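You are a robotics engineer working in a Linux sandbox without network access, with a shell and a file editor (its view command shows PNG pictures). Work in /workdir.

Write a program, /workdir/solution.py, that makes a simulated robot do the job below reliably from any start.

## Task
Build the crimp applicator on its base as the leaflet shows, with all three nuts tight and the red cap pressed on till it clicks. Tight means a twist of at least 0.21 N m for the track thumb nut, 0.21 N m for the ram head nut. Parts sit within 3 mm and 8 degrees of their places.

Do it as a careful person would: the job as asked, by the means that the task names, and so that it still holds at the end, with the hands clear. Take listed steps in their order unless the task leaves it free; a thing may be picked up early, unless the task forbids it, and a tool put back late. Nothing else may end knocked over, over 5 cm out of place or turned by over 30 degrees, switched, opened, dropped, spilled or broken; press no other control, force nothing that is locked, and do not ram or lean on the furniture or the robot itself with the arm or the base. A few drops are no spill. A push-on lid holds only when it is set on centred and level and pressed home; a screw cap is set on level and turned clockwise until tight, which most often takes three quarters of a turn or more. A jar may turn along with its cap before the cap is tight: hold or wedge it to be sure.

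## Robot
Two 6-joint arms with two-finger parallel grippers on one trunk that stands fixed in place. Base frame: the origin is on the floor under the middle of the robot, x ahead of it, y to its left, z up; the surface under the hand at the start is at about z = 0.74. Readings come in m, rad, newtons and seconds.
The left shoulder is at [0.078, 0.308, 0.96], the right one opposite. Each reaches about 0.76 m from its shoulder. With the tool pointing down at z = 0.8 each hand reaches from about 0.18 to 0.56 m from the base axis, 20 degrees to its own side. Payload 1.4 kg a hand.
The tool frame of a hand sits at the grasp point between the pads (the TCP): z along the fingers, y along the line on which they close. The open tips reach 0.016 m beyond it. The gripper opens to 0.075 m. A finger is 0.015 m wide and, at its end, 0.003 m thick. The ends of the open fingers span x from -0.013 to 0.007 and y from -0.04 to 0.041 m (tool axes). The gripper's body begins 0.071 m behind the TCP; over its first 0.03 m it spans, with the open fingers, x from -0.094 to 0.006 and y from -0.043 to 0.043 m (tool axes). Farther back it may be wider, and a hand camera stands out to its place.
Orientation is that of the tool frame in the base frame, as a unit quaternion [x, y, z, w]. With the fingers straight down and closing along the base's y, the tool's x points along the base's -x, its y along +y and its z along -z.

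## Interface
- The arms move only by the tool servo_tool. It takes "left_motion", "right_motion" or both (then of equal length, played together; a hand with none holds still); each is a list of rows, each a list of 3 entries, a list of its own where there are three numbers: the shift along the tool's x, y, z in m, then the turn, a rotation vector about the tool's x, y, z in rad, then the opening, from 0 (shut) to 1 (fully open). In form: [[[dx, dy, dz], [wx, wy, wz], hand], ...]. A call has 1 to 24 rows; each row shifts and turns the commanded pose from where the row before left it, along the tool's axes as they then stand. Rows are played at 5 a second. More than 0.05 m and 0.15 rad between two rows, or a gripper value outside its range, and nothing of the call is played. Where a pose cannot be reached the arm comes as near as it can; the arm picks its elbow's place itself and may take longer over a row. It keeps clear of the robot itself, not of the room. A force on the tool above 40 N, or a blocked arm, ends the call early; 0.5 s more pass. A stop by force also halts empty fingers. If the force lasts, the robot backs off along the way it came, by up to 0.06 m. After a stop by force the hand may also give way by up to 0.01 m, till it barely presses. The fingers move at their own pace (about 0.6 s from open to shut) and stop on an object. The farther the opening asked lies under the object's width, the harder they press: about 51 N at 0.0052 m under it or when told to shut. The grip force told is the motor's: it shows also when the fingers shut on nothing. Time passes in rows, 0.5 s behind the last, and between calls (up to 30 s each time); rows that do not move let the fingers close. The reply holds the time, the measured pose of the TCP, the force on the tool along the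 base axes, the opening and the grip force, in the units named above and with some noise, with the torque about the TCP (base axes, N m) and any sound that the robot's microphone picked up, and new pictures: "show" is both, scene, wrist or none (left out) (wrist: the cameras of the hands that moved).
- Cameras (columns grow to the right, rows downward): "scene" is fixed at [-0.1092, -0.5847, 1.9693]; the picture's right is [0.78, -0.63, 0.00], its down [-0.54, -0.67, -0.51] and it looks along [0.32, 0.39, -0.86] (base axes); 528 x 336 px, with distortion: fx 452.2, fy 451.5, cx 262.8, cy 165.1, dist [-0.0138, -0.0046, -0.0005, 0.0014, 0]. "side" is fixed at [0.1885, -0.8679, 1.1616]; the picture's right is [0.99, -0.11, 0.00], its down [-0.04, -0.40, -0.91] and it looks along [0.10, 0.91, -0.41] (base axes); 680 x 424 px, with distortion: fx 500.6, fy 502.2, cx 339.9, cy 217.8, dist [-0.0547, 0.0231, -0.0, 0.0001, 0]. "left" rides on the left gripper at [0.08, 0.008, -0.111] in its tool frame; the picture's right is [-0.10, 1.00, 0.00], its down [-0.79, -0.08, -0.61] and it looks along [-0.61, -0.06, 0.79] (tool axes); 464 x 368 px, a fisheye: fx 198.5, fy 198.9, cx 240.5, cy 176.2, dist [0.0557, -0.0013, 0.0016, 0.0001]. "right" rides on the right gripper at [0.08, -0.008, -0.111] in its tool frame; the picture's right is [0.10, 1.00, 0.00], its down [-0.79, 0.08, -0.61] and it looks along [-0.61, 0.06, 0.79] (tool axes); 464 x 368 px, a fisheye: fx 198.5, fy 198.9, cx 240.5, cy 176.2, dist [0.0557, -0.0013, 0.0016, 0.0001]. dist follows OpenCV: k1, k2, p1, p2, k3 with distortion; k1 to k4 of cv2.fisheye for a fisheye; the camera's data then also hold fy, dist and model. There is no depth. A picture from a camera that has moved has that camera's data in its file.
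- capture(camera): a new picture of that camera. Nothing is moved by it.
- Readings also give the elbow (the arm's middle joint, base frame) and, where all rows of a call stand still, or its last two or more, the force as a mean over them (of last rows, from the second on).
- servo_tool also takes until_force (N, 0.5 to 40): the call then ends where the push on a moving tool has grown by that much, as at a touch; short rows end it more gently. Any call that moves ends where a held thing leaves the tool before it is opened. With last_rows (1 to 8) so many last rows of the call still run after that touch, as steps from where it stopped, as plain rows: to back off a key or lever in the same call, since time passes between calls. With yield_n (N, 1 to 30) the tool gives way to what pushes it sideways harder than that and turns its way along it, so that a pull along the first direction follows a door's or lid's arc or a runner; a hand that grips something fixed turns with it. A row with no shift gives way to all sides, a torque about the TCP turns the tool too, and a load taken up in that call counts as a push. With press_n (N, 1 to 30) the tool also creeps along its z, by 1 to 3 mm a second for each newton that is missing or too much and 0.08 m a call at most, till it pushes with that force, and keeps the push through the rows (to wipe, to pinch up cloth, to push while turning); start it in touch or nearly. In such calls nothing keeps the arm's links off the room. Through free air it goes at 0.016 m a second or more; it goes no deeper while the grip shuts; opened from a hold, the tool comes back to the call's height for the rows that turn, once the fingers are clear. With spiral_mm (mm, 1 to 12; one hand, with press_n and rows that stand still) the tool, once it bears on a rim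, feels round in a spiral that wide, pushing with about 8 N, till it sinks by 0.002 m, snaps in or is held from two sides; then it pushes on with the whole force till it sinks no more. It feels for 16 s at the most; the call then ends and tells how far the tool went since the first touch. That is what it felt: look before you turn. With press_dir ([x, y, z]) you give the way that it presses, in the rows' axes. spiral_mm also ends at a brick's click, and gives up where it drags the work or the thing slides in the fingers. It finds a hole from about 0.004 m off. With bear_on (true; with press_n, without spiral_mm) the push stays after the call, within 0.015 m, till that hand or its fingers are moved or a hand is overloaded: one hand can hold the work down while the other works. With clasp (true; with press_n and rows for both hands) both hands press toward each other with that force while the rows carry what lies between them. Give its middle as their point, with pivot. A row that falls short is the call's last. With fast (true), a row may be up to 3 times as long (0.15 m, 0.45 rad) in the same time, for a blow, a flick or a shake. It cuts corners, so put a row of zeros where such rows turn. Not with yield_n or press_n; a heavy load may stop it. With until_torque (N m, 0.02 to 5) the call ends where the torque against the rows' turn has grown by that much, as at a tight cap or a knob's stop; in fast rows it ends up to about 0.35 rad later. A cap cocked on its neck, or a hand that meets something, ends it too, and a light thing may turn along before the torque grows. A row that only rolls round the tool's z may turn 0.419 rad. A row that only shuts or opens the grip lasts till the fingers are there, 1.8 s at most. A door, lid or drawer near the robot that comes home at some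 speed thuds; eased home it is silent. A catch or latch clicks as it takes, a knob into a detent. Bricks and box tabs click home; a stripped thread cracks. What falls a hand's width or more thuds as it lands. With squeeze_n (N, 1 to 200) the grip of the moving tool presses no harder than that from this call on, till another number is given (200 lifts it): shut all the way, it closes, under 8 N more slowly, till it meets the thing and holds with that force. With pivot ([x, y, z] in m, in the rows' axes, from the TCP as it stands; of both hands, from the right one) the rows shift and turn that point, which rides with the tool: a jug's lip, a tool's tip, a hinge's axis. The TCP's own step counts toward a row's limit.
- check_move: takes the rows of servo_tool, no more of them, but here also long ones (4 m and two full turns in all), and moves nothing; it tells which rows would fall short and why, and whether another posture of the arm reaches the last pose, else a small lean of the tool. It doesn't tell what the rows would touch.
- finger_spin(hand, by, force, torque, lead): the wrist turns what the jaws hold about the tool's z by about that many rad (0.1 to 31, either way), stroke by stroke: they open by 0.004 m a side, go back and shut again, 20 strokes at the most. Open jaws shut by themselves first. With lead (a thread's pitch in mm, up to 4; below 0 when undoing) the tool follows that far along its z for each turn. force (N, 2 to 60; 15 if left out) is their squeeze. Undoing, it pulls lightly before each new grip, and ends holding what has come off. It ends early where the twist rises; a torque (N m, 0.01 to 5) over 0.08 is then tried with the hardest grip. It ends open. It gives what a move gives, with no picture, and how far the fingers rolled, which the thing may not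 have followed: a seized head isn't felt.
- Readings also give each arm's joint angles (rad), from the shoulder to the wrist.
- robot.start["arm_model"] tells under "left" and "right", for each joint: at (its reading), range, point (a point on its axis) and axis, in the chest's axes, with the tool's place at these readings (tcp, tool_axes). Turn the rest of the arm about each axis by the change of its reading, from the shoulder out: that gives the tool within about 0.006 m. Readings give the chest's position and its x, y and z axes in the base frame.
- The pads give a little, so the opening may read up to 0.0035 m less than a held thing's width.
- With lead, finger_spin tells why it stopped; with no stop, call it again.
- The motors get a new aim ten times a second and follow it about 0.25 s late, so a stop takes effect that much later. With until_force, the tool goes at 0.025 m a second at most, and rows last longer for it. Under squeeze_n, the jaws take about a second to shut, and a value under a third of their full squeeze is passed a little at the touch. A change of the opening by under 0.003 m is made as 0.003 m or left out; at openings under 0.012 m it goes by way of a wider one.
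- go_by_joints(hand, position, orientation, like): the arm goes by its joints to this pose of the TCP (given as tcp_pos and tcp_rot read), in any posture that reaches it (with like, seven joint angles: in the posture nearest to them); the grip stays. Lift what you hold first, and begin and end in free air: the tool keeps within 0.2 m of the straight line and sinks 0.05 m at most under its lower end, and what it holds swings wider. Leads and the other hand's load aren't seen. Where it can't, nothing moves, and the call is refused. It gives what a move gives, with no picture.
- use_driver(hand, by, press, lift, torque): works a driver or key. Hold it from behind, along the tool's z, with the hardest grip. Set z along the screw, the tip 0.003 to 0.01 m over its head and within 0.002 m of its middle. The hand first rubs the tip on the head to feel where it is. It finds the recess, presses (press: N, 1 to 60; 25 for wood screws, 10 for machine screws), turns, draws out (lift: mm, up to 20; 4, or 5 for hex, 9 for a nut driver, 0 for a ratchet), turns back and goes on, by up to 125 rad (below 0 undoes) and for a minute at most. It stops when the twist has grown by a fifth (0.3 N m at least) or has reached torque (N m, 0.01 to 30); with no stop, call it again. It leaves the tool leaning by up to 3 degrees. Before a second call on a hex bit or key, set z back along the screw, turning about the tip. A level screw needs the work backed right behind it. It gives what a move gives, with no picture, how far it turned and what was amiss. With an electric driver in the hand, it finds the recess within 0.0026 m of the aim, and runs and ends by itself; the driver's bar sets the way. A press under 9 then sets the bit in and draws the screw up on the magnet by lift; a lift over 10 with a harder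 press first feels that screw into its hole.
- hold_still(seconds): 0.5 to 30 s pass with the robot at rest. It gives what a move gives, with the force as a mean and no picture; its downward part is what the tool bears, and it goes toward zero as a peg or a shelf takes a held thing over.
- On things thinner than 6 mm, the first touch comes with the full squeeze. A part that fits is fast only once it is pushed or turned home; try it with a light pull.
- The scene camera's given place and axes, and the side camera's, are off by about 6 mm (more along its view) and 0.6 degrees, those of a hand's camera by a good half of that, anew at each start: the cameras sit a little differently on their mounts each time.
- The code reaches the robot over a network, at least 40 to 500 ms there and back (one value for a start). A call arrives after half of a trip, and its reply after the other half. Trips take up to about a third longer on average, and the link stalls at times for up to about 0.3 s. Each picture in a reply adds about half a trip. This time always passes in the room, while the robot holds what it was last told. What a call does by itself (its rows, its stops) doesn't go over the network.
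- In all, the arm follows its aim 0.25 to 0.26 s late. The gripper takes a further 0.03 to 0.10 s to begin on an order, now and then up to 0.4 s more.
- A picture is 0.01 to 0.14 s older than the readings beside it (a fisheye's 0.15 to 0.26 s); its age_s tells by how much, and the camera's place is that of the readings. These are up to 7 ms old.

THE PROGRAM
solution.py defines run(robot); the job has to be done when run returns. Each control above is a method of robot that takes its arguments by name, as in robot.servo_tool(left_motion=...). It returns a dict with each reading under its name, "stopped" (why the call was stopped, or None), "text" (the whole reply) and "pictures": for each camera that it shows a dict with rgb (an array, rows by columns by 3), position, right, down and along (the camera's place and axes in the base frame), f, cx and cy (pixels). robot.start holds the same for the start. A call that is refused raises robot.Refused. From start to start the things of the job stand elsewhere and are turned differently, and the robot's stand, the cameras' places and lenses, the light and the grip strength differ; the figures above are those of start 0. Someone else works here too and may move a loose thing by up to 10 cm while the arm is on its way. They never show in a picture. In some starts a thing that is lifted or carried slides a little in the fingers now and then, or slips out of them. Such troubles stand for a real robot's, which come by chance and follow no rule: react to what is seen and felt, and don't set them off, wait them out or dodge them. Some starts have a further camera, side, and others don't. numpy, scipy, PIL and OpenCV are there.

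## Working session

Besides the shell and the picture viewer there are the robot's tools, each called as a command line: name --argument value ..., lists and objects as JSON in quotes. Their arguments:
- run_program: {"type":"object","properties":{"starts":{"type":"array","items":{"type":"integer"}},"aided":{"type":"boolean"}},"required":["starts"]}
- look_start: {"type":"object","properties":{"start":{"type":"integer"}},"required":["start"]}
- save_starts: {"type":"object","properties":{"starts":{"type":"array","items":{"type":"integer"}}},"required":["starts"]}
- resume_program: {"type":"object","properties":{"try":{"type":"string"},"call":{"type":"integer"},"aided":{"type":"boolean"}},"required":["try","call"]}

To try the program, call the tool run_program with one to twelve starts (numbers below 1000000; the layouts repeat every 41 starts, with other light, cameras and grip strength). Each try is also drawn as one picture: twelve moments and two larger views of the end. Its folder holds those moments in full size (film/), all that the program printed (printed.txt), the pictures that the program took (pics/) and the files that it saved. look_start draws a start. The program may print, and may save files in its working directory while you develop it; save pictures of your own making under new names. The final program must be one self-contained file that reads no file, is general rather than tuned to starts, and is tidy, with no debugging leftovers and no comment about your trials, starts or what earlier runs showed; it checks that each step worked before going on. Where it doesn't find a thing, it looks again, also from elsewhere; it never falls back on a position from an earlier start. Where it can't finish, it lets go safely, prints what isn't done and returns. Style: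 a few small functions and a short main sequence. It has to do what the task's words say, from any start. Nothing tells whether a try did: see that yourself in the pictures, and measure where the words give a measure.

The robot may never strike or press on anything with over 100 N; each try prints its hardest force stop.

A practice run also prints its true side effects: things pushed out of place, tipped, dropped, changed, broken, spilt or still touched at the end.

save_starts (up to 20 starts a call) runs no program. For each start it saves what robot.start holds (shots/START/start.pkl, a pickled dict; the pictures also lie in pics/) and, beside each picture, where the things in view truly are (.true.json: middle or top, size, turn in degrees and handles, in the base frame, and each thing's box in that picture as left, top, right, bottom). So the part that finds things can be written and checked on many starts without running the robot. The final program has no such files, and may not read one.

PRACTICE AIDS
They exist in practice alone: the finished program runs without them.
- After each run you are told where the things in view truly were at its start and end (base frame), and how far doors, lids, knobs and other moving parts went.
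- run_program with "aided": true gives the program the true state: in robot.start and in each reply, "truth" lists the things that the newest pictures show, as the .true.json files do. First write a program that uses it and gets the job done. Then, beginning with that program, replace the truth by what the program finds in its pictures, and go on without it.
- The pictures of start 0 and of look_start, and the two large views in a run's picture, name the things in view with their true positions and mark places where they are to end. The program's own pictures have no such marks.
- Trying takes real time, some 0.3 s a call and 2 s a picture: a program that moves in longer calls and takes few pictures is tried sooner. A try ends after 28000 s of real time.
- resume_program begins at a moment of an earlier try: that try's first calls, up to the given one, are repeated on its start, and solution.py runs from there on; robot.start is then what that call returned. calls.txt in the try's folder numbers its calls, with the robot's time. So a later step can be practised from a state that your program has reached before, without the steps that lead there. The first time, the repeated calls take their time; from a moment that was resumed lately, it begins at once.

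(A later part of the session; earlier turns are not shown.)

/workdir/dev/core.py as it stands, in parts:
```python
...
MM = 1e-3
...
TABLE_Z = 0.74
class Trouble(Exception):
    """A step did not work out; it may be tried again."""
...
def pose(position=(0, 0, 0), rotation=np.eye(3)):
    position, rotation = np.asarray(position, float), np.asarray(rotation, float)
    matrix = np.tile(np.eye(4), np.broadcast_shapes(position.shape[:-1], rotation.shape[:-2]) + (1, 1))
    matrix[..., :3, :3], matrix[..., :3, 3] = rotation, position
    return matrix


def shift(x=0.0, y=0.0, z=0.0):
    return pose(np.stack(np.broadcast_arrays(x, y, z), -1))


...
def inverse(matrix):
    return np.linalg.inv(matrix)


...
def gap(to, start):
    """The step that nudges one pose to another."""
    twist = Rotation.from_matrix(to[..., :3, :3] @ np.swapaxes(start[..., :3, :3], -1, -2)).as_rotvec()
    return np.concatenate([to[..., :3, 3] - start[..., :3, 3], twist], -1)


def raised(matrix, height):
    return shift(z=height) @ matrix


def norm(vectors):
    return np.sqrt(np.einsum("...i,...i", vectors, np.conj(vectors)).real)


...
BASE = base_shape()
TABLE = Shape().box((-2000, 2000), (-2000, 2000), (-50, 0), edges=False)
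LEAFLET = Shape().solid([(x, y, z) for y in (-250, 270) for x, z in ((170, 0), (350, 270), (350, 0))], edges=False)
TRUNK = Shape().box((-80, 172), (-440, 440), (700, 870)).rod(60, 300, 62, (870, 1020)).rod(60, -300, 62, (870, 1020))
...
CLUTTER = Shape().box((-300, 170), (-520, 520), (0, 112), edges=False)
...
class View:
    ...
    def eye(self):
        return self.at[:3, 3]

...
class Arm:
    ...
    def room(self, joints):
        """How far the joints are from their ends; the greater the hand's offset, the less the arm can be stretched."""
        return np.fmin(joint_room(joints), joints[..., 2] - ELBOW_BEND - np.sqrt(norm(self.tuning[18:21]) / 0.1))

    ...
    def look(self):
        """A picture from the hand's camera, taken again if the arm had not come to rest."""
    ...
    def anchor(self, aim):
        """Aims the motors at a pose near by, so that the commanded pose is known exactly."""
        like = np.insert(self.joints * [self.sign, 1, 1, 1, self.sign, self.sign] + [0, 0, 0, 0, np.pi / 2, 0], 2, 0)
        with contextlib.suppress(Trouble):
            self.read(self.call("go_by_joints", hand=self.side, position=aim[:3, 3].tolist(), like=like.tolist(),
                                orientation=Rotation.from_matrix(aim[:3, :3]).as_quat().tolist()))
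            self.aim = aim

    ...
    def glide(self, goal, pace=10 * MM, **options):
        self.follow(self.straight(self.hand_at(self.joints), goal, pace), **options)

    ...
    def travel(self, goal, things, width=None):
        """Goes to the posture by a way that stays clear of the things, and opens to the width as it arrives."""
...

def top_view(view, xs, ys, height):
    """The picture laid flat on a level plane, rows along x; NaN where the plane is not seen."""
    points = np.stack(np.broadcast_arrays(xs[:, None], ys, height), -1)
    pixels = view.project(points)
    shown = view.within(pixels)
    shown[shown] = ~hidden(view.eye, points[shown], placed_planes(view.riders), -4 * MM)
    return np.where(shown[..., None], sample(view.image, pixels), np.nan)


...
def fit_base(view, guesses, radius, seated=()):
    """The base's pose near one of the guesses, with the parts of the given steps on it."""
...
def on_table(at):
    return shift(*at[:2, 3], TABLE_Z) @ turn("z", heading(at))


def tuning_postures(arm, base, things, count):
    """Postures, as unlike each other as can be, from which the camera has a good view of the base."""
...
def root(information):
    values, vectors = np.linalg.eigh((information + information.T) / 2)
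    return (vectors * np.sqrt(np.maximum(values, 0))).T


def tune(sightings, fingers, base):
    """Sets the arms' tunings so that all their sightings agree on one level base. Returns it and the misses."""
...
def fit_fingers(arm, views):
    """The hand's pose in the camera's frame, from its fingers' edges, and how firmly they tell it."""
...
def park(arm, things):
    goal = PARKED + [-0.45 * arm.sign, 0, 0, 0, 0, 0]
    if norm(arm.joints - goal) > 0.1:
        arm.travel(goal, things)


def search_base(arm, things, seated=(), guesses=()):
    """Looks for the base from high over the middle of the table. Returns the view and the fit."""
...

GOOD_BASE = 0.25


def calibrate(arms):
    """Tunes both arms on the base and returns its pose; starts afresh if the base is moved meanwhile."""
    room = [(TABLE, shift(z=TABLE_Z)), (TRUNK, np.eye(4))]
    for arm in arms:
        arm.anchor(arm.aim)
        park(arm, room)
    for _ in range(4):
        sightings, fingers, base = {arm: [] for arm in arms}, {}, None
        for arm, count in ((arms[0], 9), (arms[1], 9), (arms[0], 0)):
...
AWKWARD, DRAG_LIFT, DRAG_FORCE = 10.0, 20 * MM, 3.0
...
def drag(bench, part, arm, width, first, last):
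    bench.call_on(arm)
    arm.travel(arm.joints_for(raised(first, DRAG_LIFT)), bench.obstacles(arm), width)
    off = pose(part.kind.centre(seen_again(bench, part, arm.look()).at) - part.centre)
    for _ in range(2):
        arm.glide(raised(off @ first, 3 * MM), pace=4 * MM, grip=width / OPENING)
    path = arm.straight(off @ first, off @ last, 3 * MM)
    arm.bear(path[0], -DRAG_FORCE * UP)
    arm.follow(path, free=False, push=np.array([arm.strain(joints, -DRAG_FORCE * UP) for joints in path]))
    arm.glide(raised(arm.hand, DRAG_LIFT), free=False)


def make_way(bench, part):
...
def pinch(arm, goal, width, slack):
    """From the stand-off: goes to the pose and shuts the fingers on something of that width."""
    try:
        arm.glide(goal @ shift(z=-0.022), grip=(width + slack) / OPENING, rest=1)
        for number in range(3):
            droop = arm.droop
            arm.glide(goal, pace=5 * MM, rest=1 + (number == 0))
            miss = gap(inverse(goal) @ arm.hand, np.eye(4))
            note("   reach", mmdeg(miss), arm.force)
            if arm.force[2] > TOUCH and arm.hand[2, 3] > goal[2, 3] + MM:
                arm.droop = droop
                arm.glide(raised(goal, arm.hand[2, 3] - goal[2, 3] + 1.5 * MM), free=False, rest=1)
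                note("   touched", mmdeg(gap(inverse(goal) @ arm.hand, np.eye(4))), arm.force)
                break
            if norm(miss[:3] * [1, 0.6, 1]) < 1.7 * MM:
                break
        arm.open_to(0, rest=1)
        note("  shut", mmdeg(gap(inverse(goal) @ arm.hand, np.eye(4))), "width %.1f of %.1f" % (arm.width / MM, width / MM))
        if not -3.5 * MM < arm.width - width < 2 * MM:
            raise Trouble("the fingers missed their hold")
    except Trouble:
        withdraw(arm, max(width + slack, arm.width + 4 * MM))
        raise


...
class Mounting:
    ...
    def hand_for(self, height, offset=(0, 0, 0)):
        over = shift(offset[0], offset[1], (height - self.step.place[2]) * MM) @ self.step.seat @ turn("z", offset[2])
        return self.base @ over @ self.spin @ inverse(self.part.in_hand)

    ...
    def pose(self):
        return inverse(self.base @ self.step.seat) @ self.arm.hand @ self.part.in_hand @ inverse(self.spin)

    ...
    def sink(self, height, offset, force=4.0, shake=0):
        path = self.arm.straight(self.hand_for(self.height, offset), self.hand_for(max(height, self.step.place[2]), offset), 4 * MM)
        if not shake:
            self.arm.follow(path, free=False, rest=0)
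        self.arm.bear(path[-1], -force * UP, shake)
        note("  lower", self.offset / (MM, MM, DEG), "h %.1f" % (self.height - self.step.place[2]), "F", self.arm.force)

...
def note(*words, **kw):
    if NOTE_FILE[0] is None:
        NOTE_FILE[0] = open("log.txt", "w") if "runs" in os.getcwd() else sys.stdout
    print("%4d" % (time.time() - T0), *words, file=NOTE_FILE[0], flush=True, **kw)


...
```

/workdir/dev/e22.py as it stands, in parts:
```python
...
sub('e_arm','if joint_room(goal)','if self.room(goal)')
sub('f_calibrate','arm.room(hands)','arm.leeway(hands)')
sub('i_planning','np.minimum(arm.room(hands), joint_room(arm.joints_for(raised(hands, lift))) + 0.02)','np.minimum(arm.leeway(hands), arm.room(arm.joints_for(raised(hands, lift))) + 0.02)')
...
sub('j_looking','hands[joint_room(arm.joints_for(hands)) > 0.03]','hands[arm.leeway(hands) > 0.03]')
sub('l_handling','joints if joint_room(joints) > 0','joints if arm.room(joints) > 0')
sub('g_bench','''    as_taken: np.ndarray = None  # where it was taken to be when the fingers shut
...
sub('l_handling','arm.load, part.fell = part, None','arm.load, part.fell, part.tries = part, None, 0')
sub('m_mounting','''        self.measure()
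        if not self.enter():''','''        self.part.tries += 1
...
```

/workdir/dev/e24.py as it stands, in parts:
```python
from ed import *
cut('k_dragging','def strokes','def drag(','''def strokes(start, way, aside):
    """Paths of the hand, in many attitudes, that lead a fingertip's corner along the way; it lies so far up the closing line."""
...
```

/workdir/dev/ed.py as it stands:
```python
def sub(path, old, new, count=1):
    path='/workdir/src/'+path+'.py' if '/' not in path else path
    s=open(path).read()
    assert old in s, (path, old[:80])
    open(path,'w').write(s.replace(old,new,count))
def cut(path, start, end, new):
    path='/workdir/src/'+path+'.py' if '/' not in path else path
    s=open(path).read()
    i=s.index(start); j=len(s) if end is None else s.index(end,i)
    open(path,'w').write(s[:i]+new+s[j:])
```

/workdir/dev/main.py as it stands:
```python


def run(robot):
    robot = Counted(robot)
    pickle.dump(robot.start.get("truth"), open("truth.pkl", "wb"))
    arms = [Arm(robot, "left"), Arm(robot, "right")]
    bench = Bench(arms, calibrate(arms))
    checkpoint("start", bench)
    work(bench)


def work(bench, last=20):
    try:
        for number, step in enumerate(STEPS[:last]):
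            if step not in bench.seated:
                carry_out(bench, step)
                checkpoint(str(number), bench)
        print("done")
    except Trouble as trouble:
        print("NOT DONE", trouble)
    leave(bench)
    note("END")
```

```bash
cd /workdir/dev; cat > e25.py <<'E'
from ed import *
cut('f_calibrate','def calibrate(arms):',None,'''def sight_base(arm, count, sightings, fingers, base):
    """Pictures the base from so many postures and tunes the arms anew on each sighting. Returns the base's pose."""
    view, found = search_base(arm, ROOM, guesses=[] if base is None else [base])
    base = on_table(found.at) if base is None else base
    things, views = ROOM + [(BASE, base), (LEAFLET, base)], []
    for joints in [None] + tuning_postures(arm, base, things, count):
        if joints is not None:
            if arm.room(joints) < 0:
                continue
            arm.travel(joints, things)
            view = arm.look()
            found = fit_base(view, [base], 20 if len(views) < 5 else 8)
        note(arm.side, round(found.support, 2), found.count, gap(found.at, base) * 1e3) if found.support < 0.35 else None
        views.append(view)
        if found.support > GOOD_BASE:
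            sightings[arm].append((arm.joints, arm.slack, inverse(view.at) @ found.at, root(found.information)))
            if len(views) >= 3 and arm not in fingers:
                fingers[arm] = fit_fingers(arm, views)
            base = tune(sightings, fingers, base)[0]
    park(arm, things)
    return base


def tuning_round(arms):
    sightings, fingers, base = {arm: [] for arm in arms}, {}, None
    for arm in arms:
        park(arm, ROOM + [(CLUTTER, shift(0.55, 0, TABLE_Z))])
    for arm, count in ((arms[0], 9), (arms[1], 9), (arms[0], 0)):
        base = sight_base(arm, count, sightings, fingers, base)
    for _ in range(3):
        base, misses = tune(sightings, fingers, base)
        misses = norm(misses[:, :3])
        note("misses", misses * 1e3)
        if misses.max() < 2.5 * MM and min(len(seen) for seen in sightings.values()) >= 8:
            return base
        arm, number = [(arm, i) for arm in arms for i in range(len(sightings[arm]))][misses.argmax()]
        del sightings[arm][number]
    raise Trouble("the sightings of the base do not agree")


def calibrate(arms):
    """Tunes both arms on the base and returns its pose; starts afresh if the base is moved meanwhile."""
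    for arm in arms:
        arm.anchor(arm.aim)
    for _ in range(5):
        try:
            return tuning_round(arms)
        except Trouble as trouble:
            note("TROUBLE", trouble)
            print(f"tuning: {trouble}")
    raise Trouble("the arms could not be tuned on the base")
''')
sub('f_calibrate','GOOD_BASE = 0.25\n\n\n','')
sub('f_calibrate','def top_view','GOOD_BASE = 0.25\nROOM = [(TABLE, shift(z=TABLE_Z)), (TRUNK, np.eye(4))]\n\n\ndef top_view')
sub('f_calibrate','park(arm, ROOM + [(CLUTTER, shift(0.55, 0, TABLE_Z))])','park(arm, ROOM)')
sub('l_handling','arm.glide(goal, pace=5 * MM, rest=1 + (number == 0))','arm.glide(goal, pace=3.5 * MM, rest=1 + (number == 0))')
sub('m_mounting','self.hand_for(max(height, self.step.place[2]), offset), 4 * MM)','self.hand_for(max(height, self.step.place[2]), offset), 3 * MM)')
sub('k_dragging','    arm.glide(raised(arm.hand, DRAG_LIFT), free=False)\n','    arm.glide(raised(arm.hand, DRAG_LIFT), free=False)\n    arm.setbacks.append(first)\n')
E
python e25.py; cd ..; python build.py dev/main.py; cat src/g_bench.py src/j_looking.py
```

```text
# ---------------------------------------------------------------- what is known of the bench

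PERCH_RADIUS = 0.06


@dataclass(eq=False)
class Part:
    kind: Kind
    at: np.ndarray              # where it lies loose, or lay last
    merit: float = 0.0          # how well the pictures showed it there; 0 while its place is not known
    level: bool = True          # whether it lies in one of its ways, and does not lean on something
    rivals: tuple = ()          # merits and poses of the other ways in which a survey could read it there
    sure: bool = False          # whether the last close look left no doubt about it
    fell: np.ndarray = None     # where it came down on the applicator, if it did
    in_hand: np.ndarray = None  # where it is in the hand that holds it
    as_taken: np.ndarray = None  # where it was taken to be when the fingers shut
    tries: int = 0              # how often it has been tried in its place since then

    @property
    def shape(self):
        return self.kind.shape

    @property
    def centre(self):
        return self.kind.centre(self.at)

    @property
    def is_perched(self):
        """Whether it is thought to be on the applicator, where it fell."""
        return self.fell is not None and norm((self.centre - self.kind.centre(self.fell))[:2]) < PERCH_RADIUS


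class Bench:
    def __init__(self, arms, base):
        self.arms, self.base, self.first_base = arms, base, base
        self.boards = [base @ LEFT_PLACE, base @ RIGHT_PLACE]
        self.loose = [Part(step.kind, self.boards[step.kind not in LEFT_KINDS]) for step in STEPS]
        self.seated, self.misses, self.dice = [], [], np.random.default_rng(0)
        self.stale = True  # whether things have to be looked for afresh
        self.turns = 0.0   # how far the nut that was set on last has been turned

    def floor(self):
        return [(TABLE, shift(z=TABLE_Z)), (LEFT_BOARD, self.boards[0]), (RIGHT_BOARD, self.boards[1])]

    def applicator(self, without=None):
        return [(BASE, self.base)] + [(step.kind.shape, self.base @ step.seat) for step in self.seated if step is not without]

    def lying(self, without=()):
        """The loose parts whose places are known."""
        return [(part.shape, part.at) for part in self.loose if part.merit and part not in without]

    def things(self, without=None):
        """Everything that stands on the table and the boards."""
        fixed = [(TRUNK, np.eye(4)), (LEAFLET, self.first_base), (NEIGHBOURS, self.first_base), (HOLDERS, self.boards[1])]
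        return fixed + self.applicator(without) + self.lying([without])

    def other(self, arm):
        return self.arms[arm is self.arms[0]]

    def obstacles(self, arm):
        return self.floor() + self.things() + self.other(arm).zones()

    def at_home(self, kind, at):
        return kind in HOMES and norm(kind.centre(at) - kind.centre(self.boards[1] @ HOMES[kind])) < 6 * MM

    def steps_under(self, kind, at, radius=12 * MM):
        """The steps still to do whose pins or slot a part of their kind is on or over in this pose."""
        ways = {step: kind.centre(at) - kind.centre(self.base @ step.seat) for step in STEPS if step.kind is kind and step not in self.seated}
        return [step for step, way in ways.items() if norm(way[:2]) < radius and way[2] > -2.5 * MM]

    def lift(self, part):
        """How far the part has to be raised to be clear of what it lies in or on."""
        pins = [(step.entry + 4) * MM + TABLE_Z - part.kind.lowest(part.at) for step in self.steps_under(part.kind, part.at)]
        return max([part.kind.lift * MM if self.at_home(part.kind, part.at) else 30 * MM] + pins)

    def times_missed(self, kind, at):
        """How often a close look has not borne out a part of this kind there."""
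        return sum(other is kind and norm(centre - kind.centre(at)) < 12 * MM for other, centre in self.misses)

    def call_on(self, arm):
        """Gets the other arm out of this one's way."""
        park(self.other(arm), self.obstacles(self.other(arm)))

    def see_base(self, view):
        """The base's pose as this view has it."""
        others, error = self.applicator()[1:], spread(0.02, 0.01)
        found = fit(BASE, self.base, [view], spread(2, 0.5), others, view_error=error)
        if found.support < 0.35:
            slid = fit(BASE, self.base, [view], spread(3, 0.5), others, MEDIUM, view.slid(BASE, self.base, 11, others, (0,)), error)
            again = best_fit(BASE, self.base, [view], np.diag(spread(3, 0.5)), others, 8, error)
            note("  base first", round(found.support, 2), round(slid.support, 2), round(again.support, 2))
            found = max(found, slid, again, key=lambda found: found.support)
        note("  base", round(found.support, 2), found.count, mmdeg(gap(found.at, self.base)))
        if found.support < 0.24:
            show(view, BASE, found.at)
            raise Surprise("the base is not where it was")
        return found.at

    def find_base(self, arm):
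        self.call_on(arm)
        found = on_table(search_base(arm, self.obstacles(arm), self.seated, [self.base])[1].at)
        if np.abs(gap(found, self.base) / spread(3, 1)).max() > 1:
            note("base moved", mmdeg(gap(found, self.base)))
            self.base = found


# ---------------------------------------------------------------- taking a closer look

WELL_SEEN = 110  # so many edge points two close views show of the smallest part


@lru_cache(None)
def lookouts(sign):
    """Many poses of the hand over the table, from which to choose where to look from."""
    low, high = (0.2, -0.62, 0.79, -2.6, -1.4, -0.4), (0.64, 0.62, 1.0, 2.6, 0.4, 0.4)
    x, y, z, yaw, pitch, roll = np.random.default_rng(0).uniform(low, high, (200000, 6)).T
    hands = shift(x, y, z) @ turn("z", yaw) @ turn("y", pitch) @ turn("x", roll) @ FINGERS_DOWN
    hands = hands[joint_room(backward(sign, hands)) > 0.1]
    rooms = [clearance(hand_with_camera(75), batch, [(TABLE, shift(z=TABLE_Z)), (TRUNK, np.eye(4))], 0.03)
             for batch in np.array_split(hands, 40)]
    return hands[np.concatenate(rooms) >= 0.03]


def vantage(arm, bench, target, eyes=(), without=None, size=15 * MM):
    """A posture from which the camera sees the target from near by, and from another side than the given eyes."""
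    hands, other = lookouts(arm.sign), bench.other(arm)
    wrists, other_wrist = (poses[..., 1, :] @ inverse(WRIST_TO_TCP)[:, 3] for poses in (hands, other.hand))
    rays = target - hands[:, :3] @ arm.mount[:, 3]
    ahead = np.sum(unit(rays) * (hands[:, :3, :3] @ arm.mount[:3, 2]), 1)
    costs = norm(rays) / 0.03 + 3 * (1 - ahead) + 3 * norm(hands[:, :3, 3] - arm.hand[:3, 3])
    costs += 0.3 * (3 - np.sum(hands[:, :3, :3] * arm.hand[:3, :3], (1, 2))) + 8 * np.maximum(unit(rays)[:, 2] + 0.5, 0)
    costs += arm.wariness(hands) + sum(6 * np.cos(angle_between(rays, target - eye)) ** 2 for eye in eyes)
    order = np.flatnonzero((ahead > 0.6) & (arm.sign * (other_wrist - wrists) > 0.12))
    order = order[np.argsort(costs[order])]
    compass = np.array([(0, 0, 0), (1, 0, 0), (-1, 0, 0), (0, 1, 0), (0, -1, 0)])
    points, frame = target + size * (0.8 * compass + 0.5 * norm(compass)[:, None] * UP), target + (size + 10 * MM) * compass
    obstacles, screens = bench.obstacles(arm), placed_planes(bench.things(without) + other.body()[:1])
    found = []
    for batch in np.split(order[:6000], range(150, min(len(order), 6000), 150)):
        batch = batch[arm.would_see(hands[batch], frame).all(1)]
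        for things in (obstacles[-3:], obstacles[:-3]):
            batch = batch[clearance(hand_with_camera(75), hands[batch], things, 0.028) >= 0.028]
        found += [(costs[i] + 10 * hidden(target - rays[i], points, screens).mean(), i) for i in batch]
        if len(found) > 60 or (found and len(batch) and min(found)[0] <= costs[batch[-1]]):
            break
    for _, i in sorted(found):
        if arm.leeway(hands[i]) > 0.02:
            return arm.joints_for(hands[i])
    raise Trouble(f"the {arm.side} camera can't get a view")


def look_at(arm, bench, target, eyes=(), without=None, size=15 * MM):
    arm.travel(vantage(arm, bench, target, eyes, without, size), bench.obstacles(arm), OPENING)
    return arm.look()


def survey_postures(arm, bench, count, views):
    """Postures high over this arm's half of the table, from which the camera best sees what the views have not."""
    xs, ys = np.meshgrid(np.arange(-0.24, 0.16, 0.022), np.arange(-0.03, 0.5 if views else 0.46, 0.022))
    points = carry(bench.first_base, np.c_[xs.ravel(), -arm.sign * ys.ravel(), np.full(xs.size, 0.012)])
    screens = placed_planes([thing for thing in bench.things()[3:] if np.ptp(thing[0].bounds, axis=0)[2] > 0.03])
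    hands = lookouts(arm.sign)
    cameras = hands @ arm.mount
    keep = (cameras[:, 2, 2] < -0.7) & (cameras[:, 2, 3] < TABLE_Z + 0.27) & (arm.sign * hands[:, 1, 3] < 0.03)
    keep[keep] = carry(hands[keep], hand_with_camera(75).vertices)[..., 2].min(1) > TABLE_Z + 0.135
    hands = bench.dice.permutation(hands[keep])[:400]
    hands = hands[clearance(hand_with_camera(75), hands, bench.obstacles(arm), 0.02) >= 0.02]
    hands = hands[arm.leeway(hands) > 0.03]
    hands = np.concatenate([[view.at @ inverse(arm.mount) for view in views], hands]) if views else hands
    eyes = (hands @ arm.mount)[:, :3, 3]
    shown = np.array([arm.would_see(hand[None], points)[0] & ~hidden(eye, points, screens, -4 * MM) for hand, eye in zip(hands, eyes)])
    worth = shown * np.minimum((0.2 / norm(points - eyes[:, None])) ** 3, 0.5)
    unseen, chosen = np.ones(len(points)), []
    for number in range(len(views) + count):
        chosen.append(number if number < len(views) else (worth @ unseen ** 2).argmax())
        unseen *= 1 - worth[chosen[-1]]
        worth = worth * np.minimum(norm(eyes - eyes[chosen[-1]]) / 0.1, 1)[:, None] if number >= len(views) else worth
    return shortest_tour(arm.joints, list(arm.joints_for(hands[chosen[len(views):]])))


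def look_round(bench, arm, count, views):
    """Adds pictures of this arm's half of the table to the views."""
    bench.call_on(arm)
    for number, joints in enumerate(survey_postures(arm, bench, count, views)):
        arm.travel(joints, bench.obstacles(arm) + [(CLUTTER, bench.first_base)] * (number > 0), OPENING)
        views.append(arm.look())


def survey(bench):
    """Finds the boards and all loose parts afresh, and looks again for those that are not clearly seen."""
    sides = [], []
    for side, board in enumerate((LEFT_BOARD, RACK)):
        look_round(bench, bench.arms[side], 7, sides[side])
        found = find_board(sides[side], board, bench.boards[side], bench.applicator())
        note("board", found.support, mmdeg(gap(found.at, bench.boards[side])))
        bench.boards[side] = found.at if found.support > 0.15 else bench.boards[side]
    tall = [part for part in bench.loose if part.kind in (GUARD, WIRE_CRIMPER, INSULATION_CRIMPER)]
    for part in bench.loose:
        part.at, part.merit = bench.boards[1] @ HOMES[part.kind] if part in tall else part.at, 0
    locate(bench, sum(sides, []), tall, 0.02)
    locate(bench, sum(sides, []), [part for part in bench.loose if part.merit < 0.4], 0.34)
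    note_parts(bench)
    doubtful = [part for part in bench.loose if part.merit < 0.45 or bench.times_missed(part.kind, part.at)]
    if doubtful:
        for side in (1, 0):
            look_round(bench, bench.arms[side], 4, sides[side])
        locate(bench, sum(sides, []), doubtful, 0.6)
        note_parts(bench, doubtful)
    for part in bench.loose:
        misses = sum(kind is part.kind for kind, _ in bench.misses)
        if part.fell is not None and part.merit < 0.75 and (misses % 2 == 0 or not part.merit):
            part.at, part.merit, part.rivals = part.fell, 0.3, ()
    bench.stale = False


def levelled(bench, kind, at):
    """The nearest pose in which the part lies in one of its ways on the table, a board or the base's plate."""
    ups = products(kind.ways, kind.alike)[:, 2, :3] @ at[:3, :3].T
    up, middle = ups[ups[:, 2].argmax()], pose(kind.centre(at))
    flat = nudged(middle, np.r_[0, 0, 0, unit(np.cross(up, UP)) * angle_between(up, UP)]) @ inverse(middle) @ at
    return raised(flat, TABLE_Z + floor_heights(bench, kind.centre(flat)[None])[0] - kind.lowest(flat))


def is_sunk(bench, part, at):
    """Whether the part would cut into what is under it or beside it in this pose, other than its own pins or slot."""
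    points = carry(at, part.shape.filling)
    things = [] if bench.at_home(part.kind, at) else [(HOLDERS, bench.boards[1])] + bench.applicator()
    cuts = np.mean(points[:, 2] < TABLE_Z + floor_heights(bench, points) - 2.5 * MM) > 0.06
    return (cuts or clearance(part.shape, at[None], things)[0] < -3.5 * MM) and not bench.steps_under(part.kind, at)


def readings(bench, part, views, guess, merit):
    """Fits of the part that start from the guess, level and leaning: their worth, merit, fit and whether it is level."""
    kind, flat = part.kind, levelled(bench, part.kind, guess)
    over = (kind.centre(guess) - kind.centre(flat))[2] * (norm(gap(flat, guess)[3:]) < 8 * DEG)
    if bench.at_home(kind, guess):
        starts = [(guess, guess, spread((2, 2, 0.5), 1.5), True)]
    else:
        starts = [(flat, raised(flat, np.clip(over, -3 * MM, 3 * MM)), spread((3, 3, 0.5), (0.4, 0.4, 8)), True),
                  (guess, guess, spread(3, 8), False)]
    for at, start, doubt, level in starts:
        found = fit(kind.shape, at, views, doubt, bench.things(part), WIDE, start, SURVEY_ERROR)
        sunk = is_sunk(bench, part, found.at)
        found.likeness *= not (sunk and part.is_perched)
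        likelihood = 0.6 if sunk else 1 if level or part.is_perched else 0.87
        if kind is CAP and found.at[2, 2] < -0.7:  # with its hole up it has all the edges of an upright one, and more
            likelihood *= 1.07
        yield likelihood * found.merit * min(found.count / WELL_SEEN, 1) + 0.4 * merit, merit, found, level


def level_poses(bench, kind, centre):
    """The part's poses when it lies in any of its ways on what is under the centre."""
    spot = np.r_[centre[:2], TABLE_Z + floor_heights(bench, centre[None])[0]]
    return [at for way in kind.ways for at in kind.resting(spot, ROUND[:1 if kind.is_round and abs(way[2, 2]) > 0.9 else None] @ way)]


def caught_poses(bench, part):
    """The part's poses, straight and aslant, on the pins or in the slot over which it is."""
    kind, lean, poses = part.kind, min(12, 0.8 / part.kind.size) * DEG, []
    slants = [UPRIGHT] + [way @ turn("x", steps * lean) @ way.T for steps in (1, 2, 3, 4) for way in ROUND[::3]]
    turns = products(slants, turn("z", heading(bench.base) + lean * np.array([0] if kind.is_round else [-1, 0, 1])))
    for step in bench.steps_under(kind, part.at, 0.025):
        for height in np.arange(step.place[2], step.entry + 4, 5.6):
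            poses += list(kind.resting(np.r_[kind.centre(bench.base @ step.seat)[:2], TABLE_Z + height * MM], turns))
    if kind is RAM:  # it may also have toppled, with its foot still on the tower
        feet = bench.base @ shift(np.array([16, 32]) * MM, TOWER[1] * MM, (TOWER_TOP + 10) * MM)
        poses += list(products(feet, turn("z", np.arange(-30, 31, 6) * DEG), inverse(ON_FACE)))
    return poses


def scanned(bench, part, views, poses):
    """The few among the poses, each shifted round about, whose edges lie best on those of the views."""
    choices, shifts = [], np.mgrid[-9:10, -9:10, -2.8:2.9:1.4].reshape(3, -1).T * MM
    for at in poses:
        scores, centre = np.zeros(len(shifts)), part.kind.centre(at)
        for view in views:
            points, tangents = (each[::1 + len(each) // 70] for each in view.visible(part.shape, at, bench.things(part)))
            if len(points) > 10:
                steps = view.project(centre + shifts) - view.project(centre)
                scores += view.alignment(carry(at, points), tangents @ at[:3, :3].T, steps) * min(len(points) / 30, 1)
        choices.append((scores.max(), pose(shifts[scores.argmax()]) @ at))
    return [at for _, at in sorted(choices, key=lambda choice: -choice[0])[:5]]


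def first_guesses(bench, part, views):
    """Merits and poses from which to start fitting the part."""
    kind, known = part.kind, [(0.8 * merit, at) for merit, at in [(part.merit, part.at), *part.rivals]]
    radius, top = (PERCH_RADIUS, RAM_STUD_TOP * MM) if part.is_perched else (max(20 * MM, kind.size / 3), 0)
    found = [(merit, at) for merit, _, at in hypotheses(bench, views, [part], radius, 2, top)[:5]]
    if part.is_perched:
        for at in scanned(bench, part, views, caught_poses(bench, part)) + scanned(bench, part, views, level_poses(bench, kind, part.centre)):
            known.append((max([0.25] + [merit for merit, other in found if norm(kind.centre(other) - kind.centre(at)) < kind.size / 3]), at))
    return found + known


def recognise(bench, part, views):
    """The fit that the close views bear out best among the part's ways to lie, and whether it is level in that one."""
    kind, rng = part.kind, np.random.default_rng(0)
    choices = [each for merit, guess in first_guesses(bench, part, views) for each in readings(bench, part, views, guess, merit)]
    for number in range(11):
        _, merit, found, level = max(choices, key=lambda choice: choice[0])
        if found.likeness < 0.7 and not bench.at_home(kind, found.at):
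            middle, step = pose(kind.centre(found.at)), rng.normal(size=6) * spread(2, min(12, 0.8 / kind.size))
            guesses = [nudged(middle, step) @ inverse(middle) @ found.at]
            for guess in guesses if number else scanned(bench, part, views, level_poses(bench, kind, middle[:3, 3])):
                choices += readings(bench, part, views, guess, merit)
    note("  choices", len(choices), [(round(float(c[0]), 2), round(float(c[2].support), 2), round(float(c[2].likeness), 2), "L" if c[3] else "f", int(np.arccos(np.clip(c[2].at[2, 2], -1, 1)) / DEG)) for c in sorted(choices, key=lambda c: -c[0])[:4]])
    return max(choices, key=lambda choice: choice[0])[2:]


def close_error(kind, across):
    """How far off a close view may be; the smaller the part, the less its size tells of its distance."""
    return spread((across, across, 0.07 / kind.size), across / 3)


def seen_again(bench, part, view):
    """The fit of an examined part in the view of the hand that is about to touch it."""
    doubt = spread((2, 2, 1), (0.3, 0.3, 2)) if part.level else spread((2, 2, 1.2), 2.5)
    steps = swayed(part.at, pose(part.centre), doubt)
    found = best_fit(part.shape, part.at, [view], steps, bench.things(part), 6, close_error(part.kind, 0.3))
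    if found.likeness < 0.5:
        wider = best_fit(part.shape, part.at, [view], 1.6 * steps, bench.things(part), 20, close_error(part.kind, 0.3))
        found = wider if wider.merit > 1.15 * found.merit else found
    note("  hover", round(found.support, 2), "like %.2f" % found.likeness, found.count, mmdeg(gap(found.at, part.at)))
    show(view, part.shape, found.at)
    return found


def examine(bench, part, attempt):
    """Looks at the part from near by and from two sides, to learn just how it lies."""
    arm, views = bench.arms[int(part.centre[1] < bench.base[1, 3])], []
    bench.call_on(arm)
    for _ in range(2 + part.is_perched):
        views.append(look_at(arm, bench, part.centre, [view.eye for view in views], part, min(part.kind.size / 2, 0.045)))
    found, level = recognise(bench, part, views)
    moved = min(norm(part.kind.centre(found.at) - part.kind.centre(at)) for _, at in [(0, part.at), *part.rivals])
    note("  examined", part.kind.name, "%.2f" % found.support, "like %.2f" % found.likeness, found.count, "moved %.1f" % (moved / MM), level, truth_note(bench, arm, part.kind, found.at))
    for view in views:
        show(view, part.shape, found.at)
    if found.likeness * min(found.count / WELL_SEEN, 1) < max(0.5 - 0.02 * attempt, 0.4):
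        bench.misses.append((part.kind, part.centre))
        raise Surprise(f"the {part.kind.name} is not where it was")
    part.at = raised(found.at, max(TABLE_Z - part.kind.lowest(found.at), 0))
    part.level, part.sure, part.rivals = level, found.likeness > 0.58, ()
    if moved > 12 * MM and not attempt:
        raise Surprise(f"the {part.kind.name} has moved")
```

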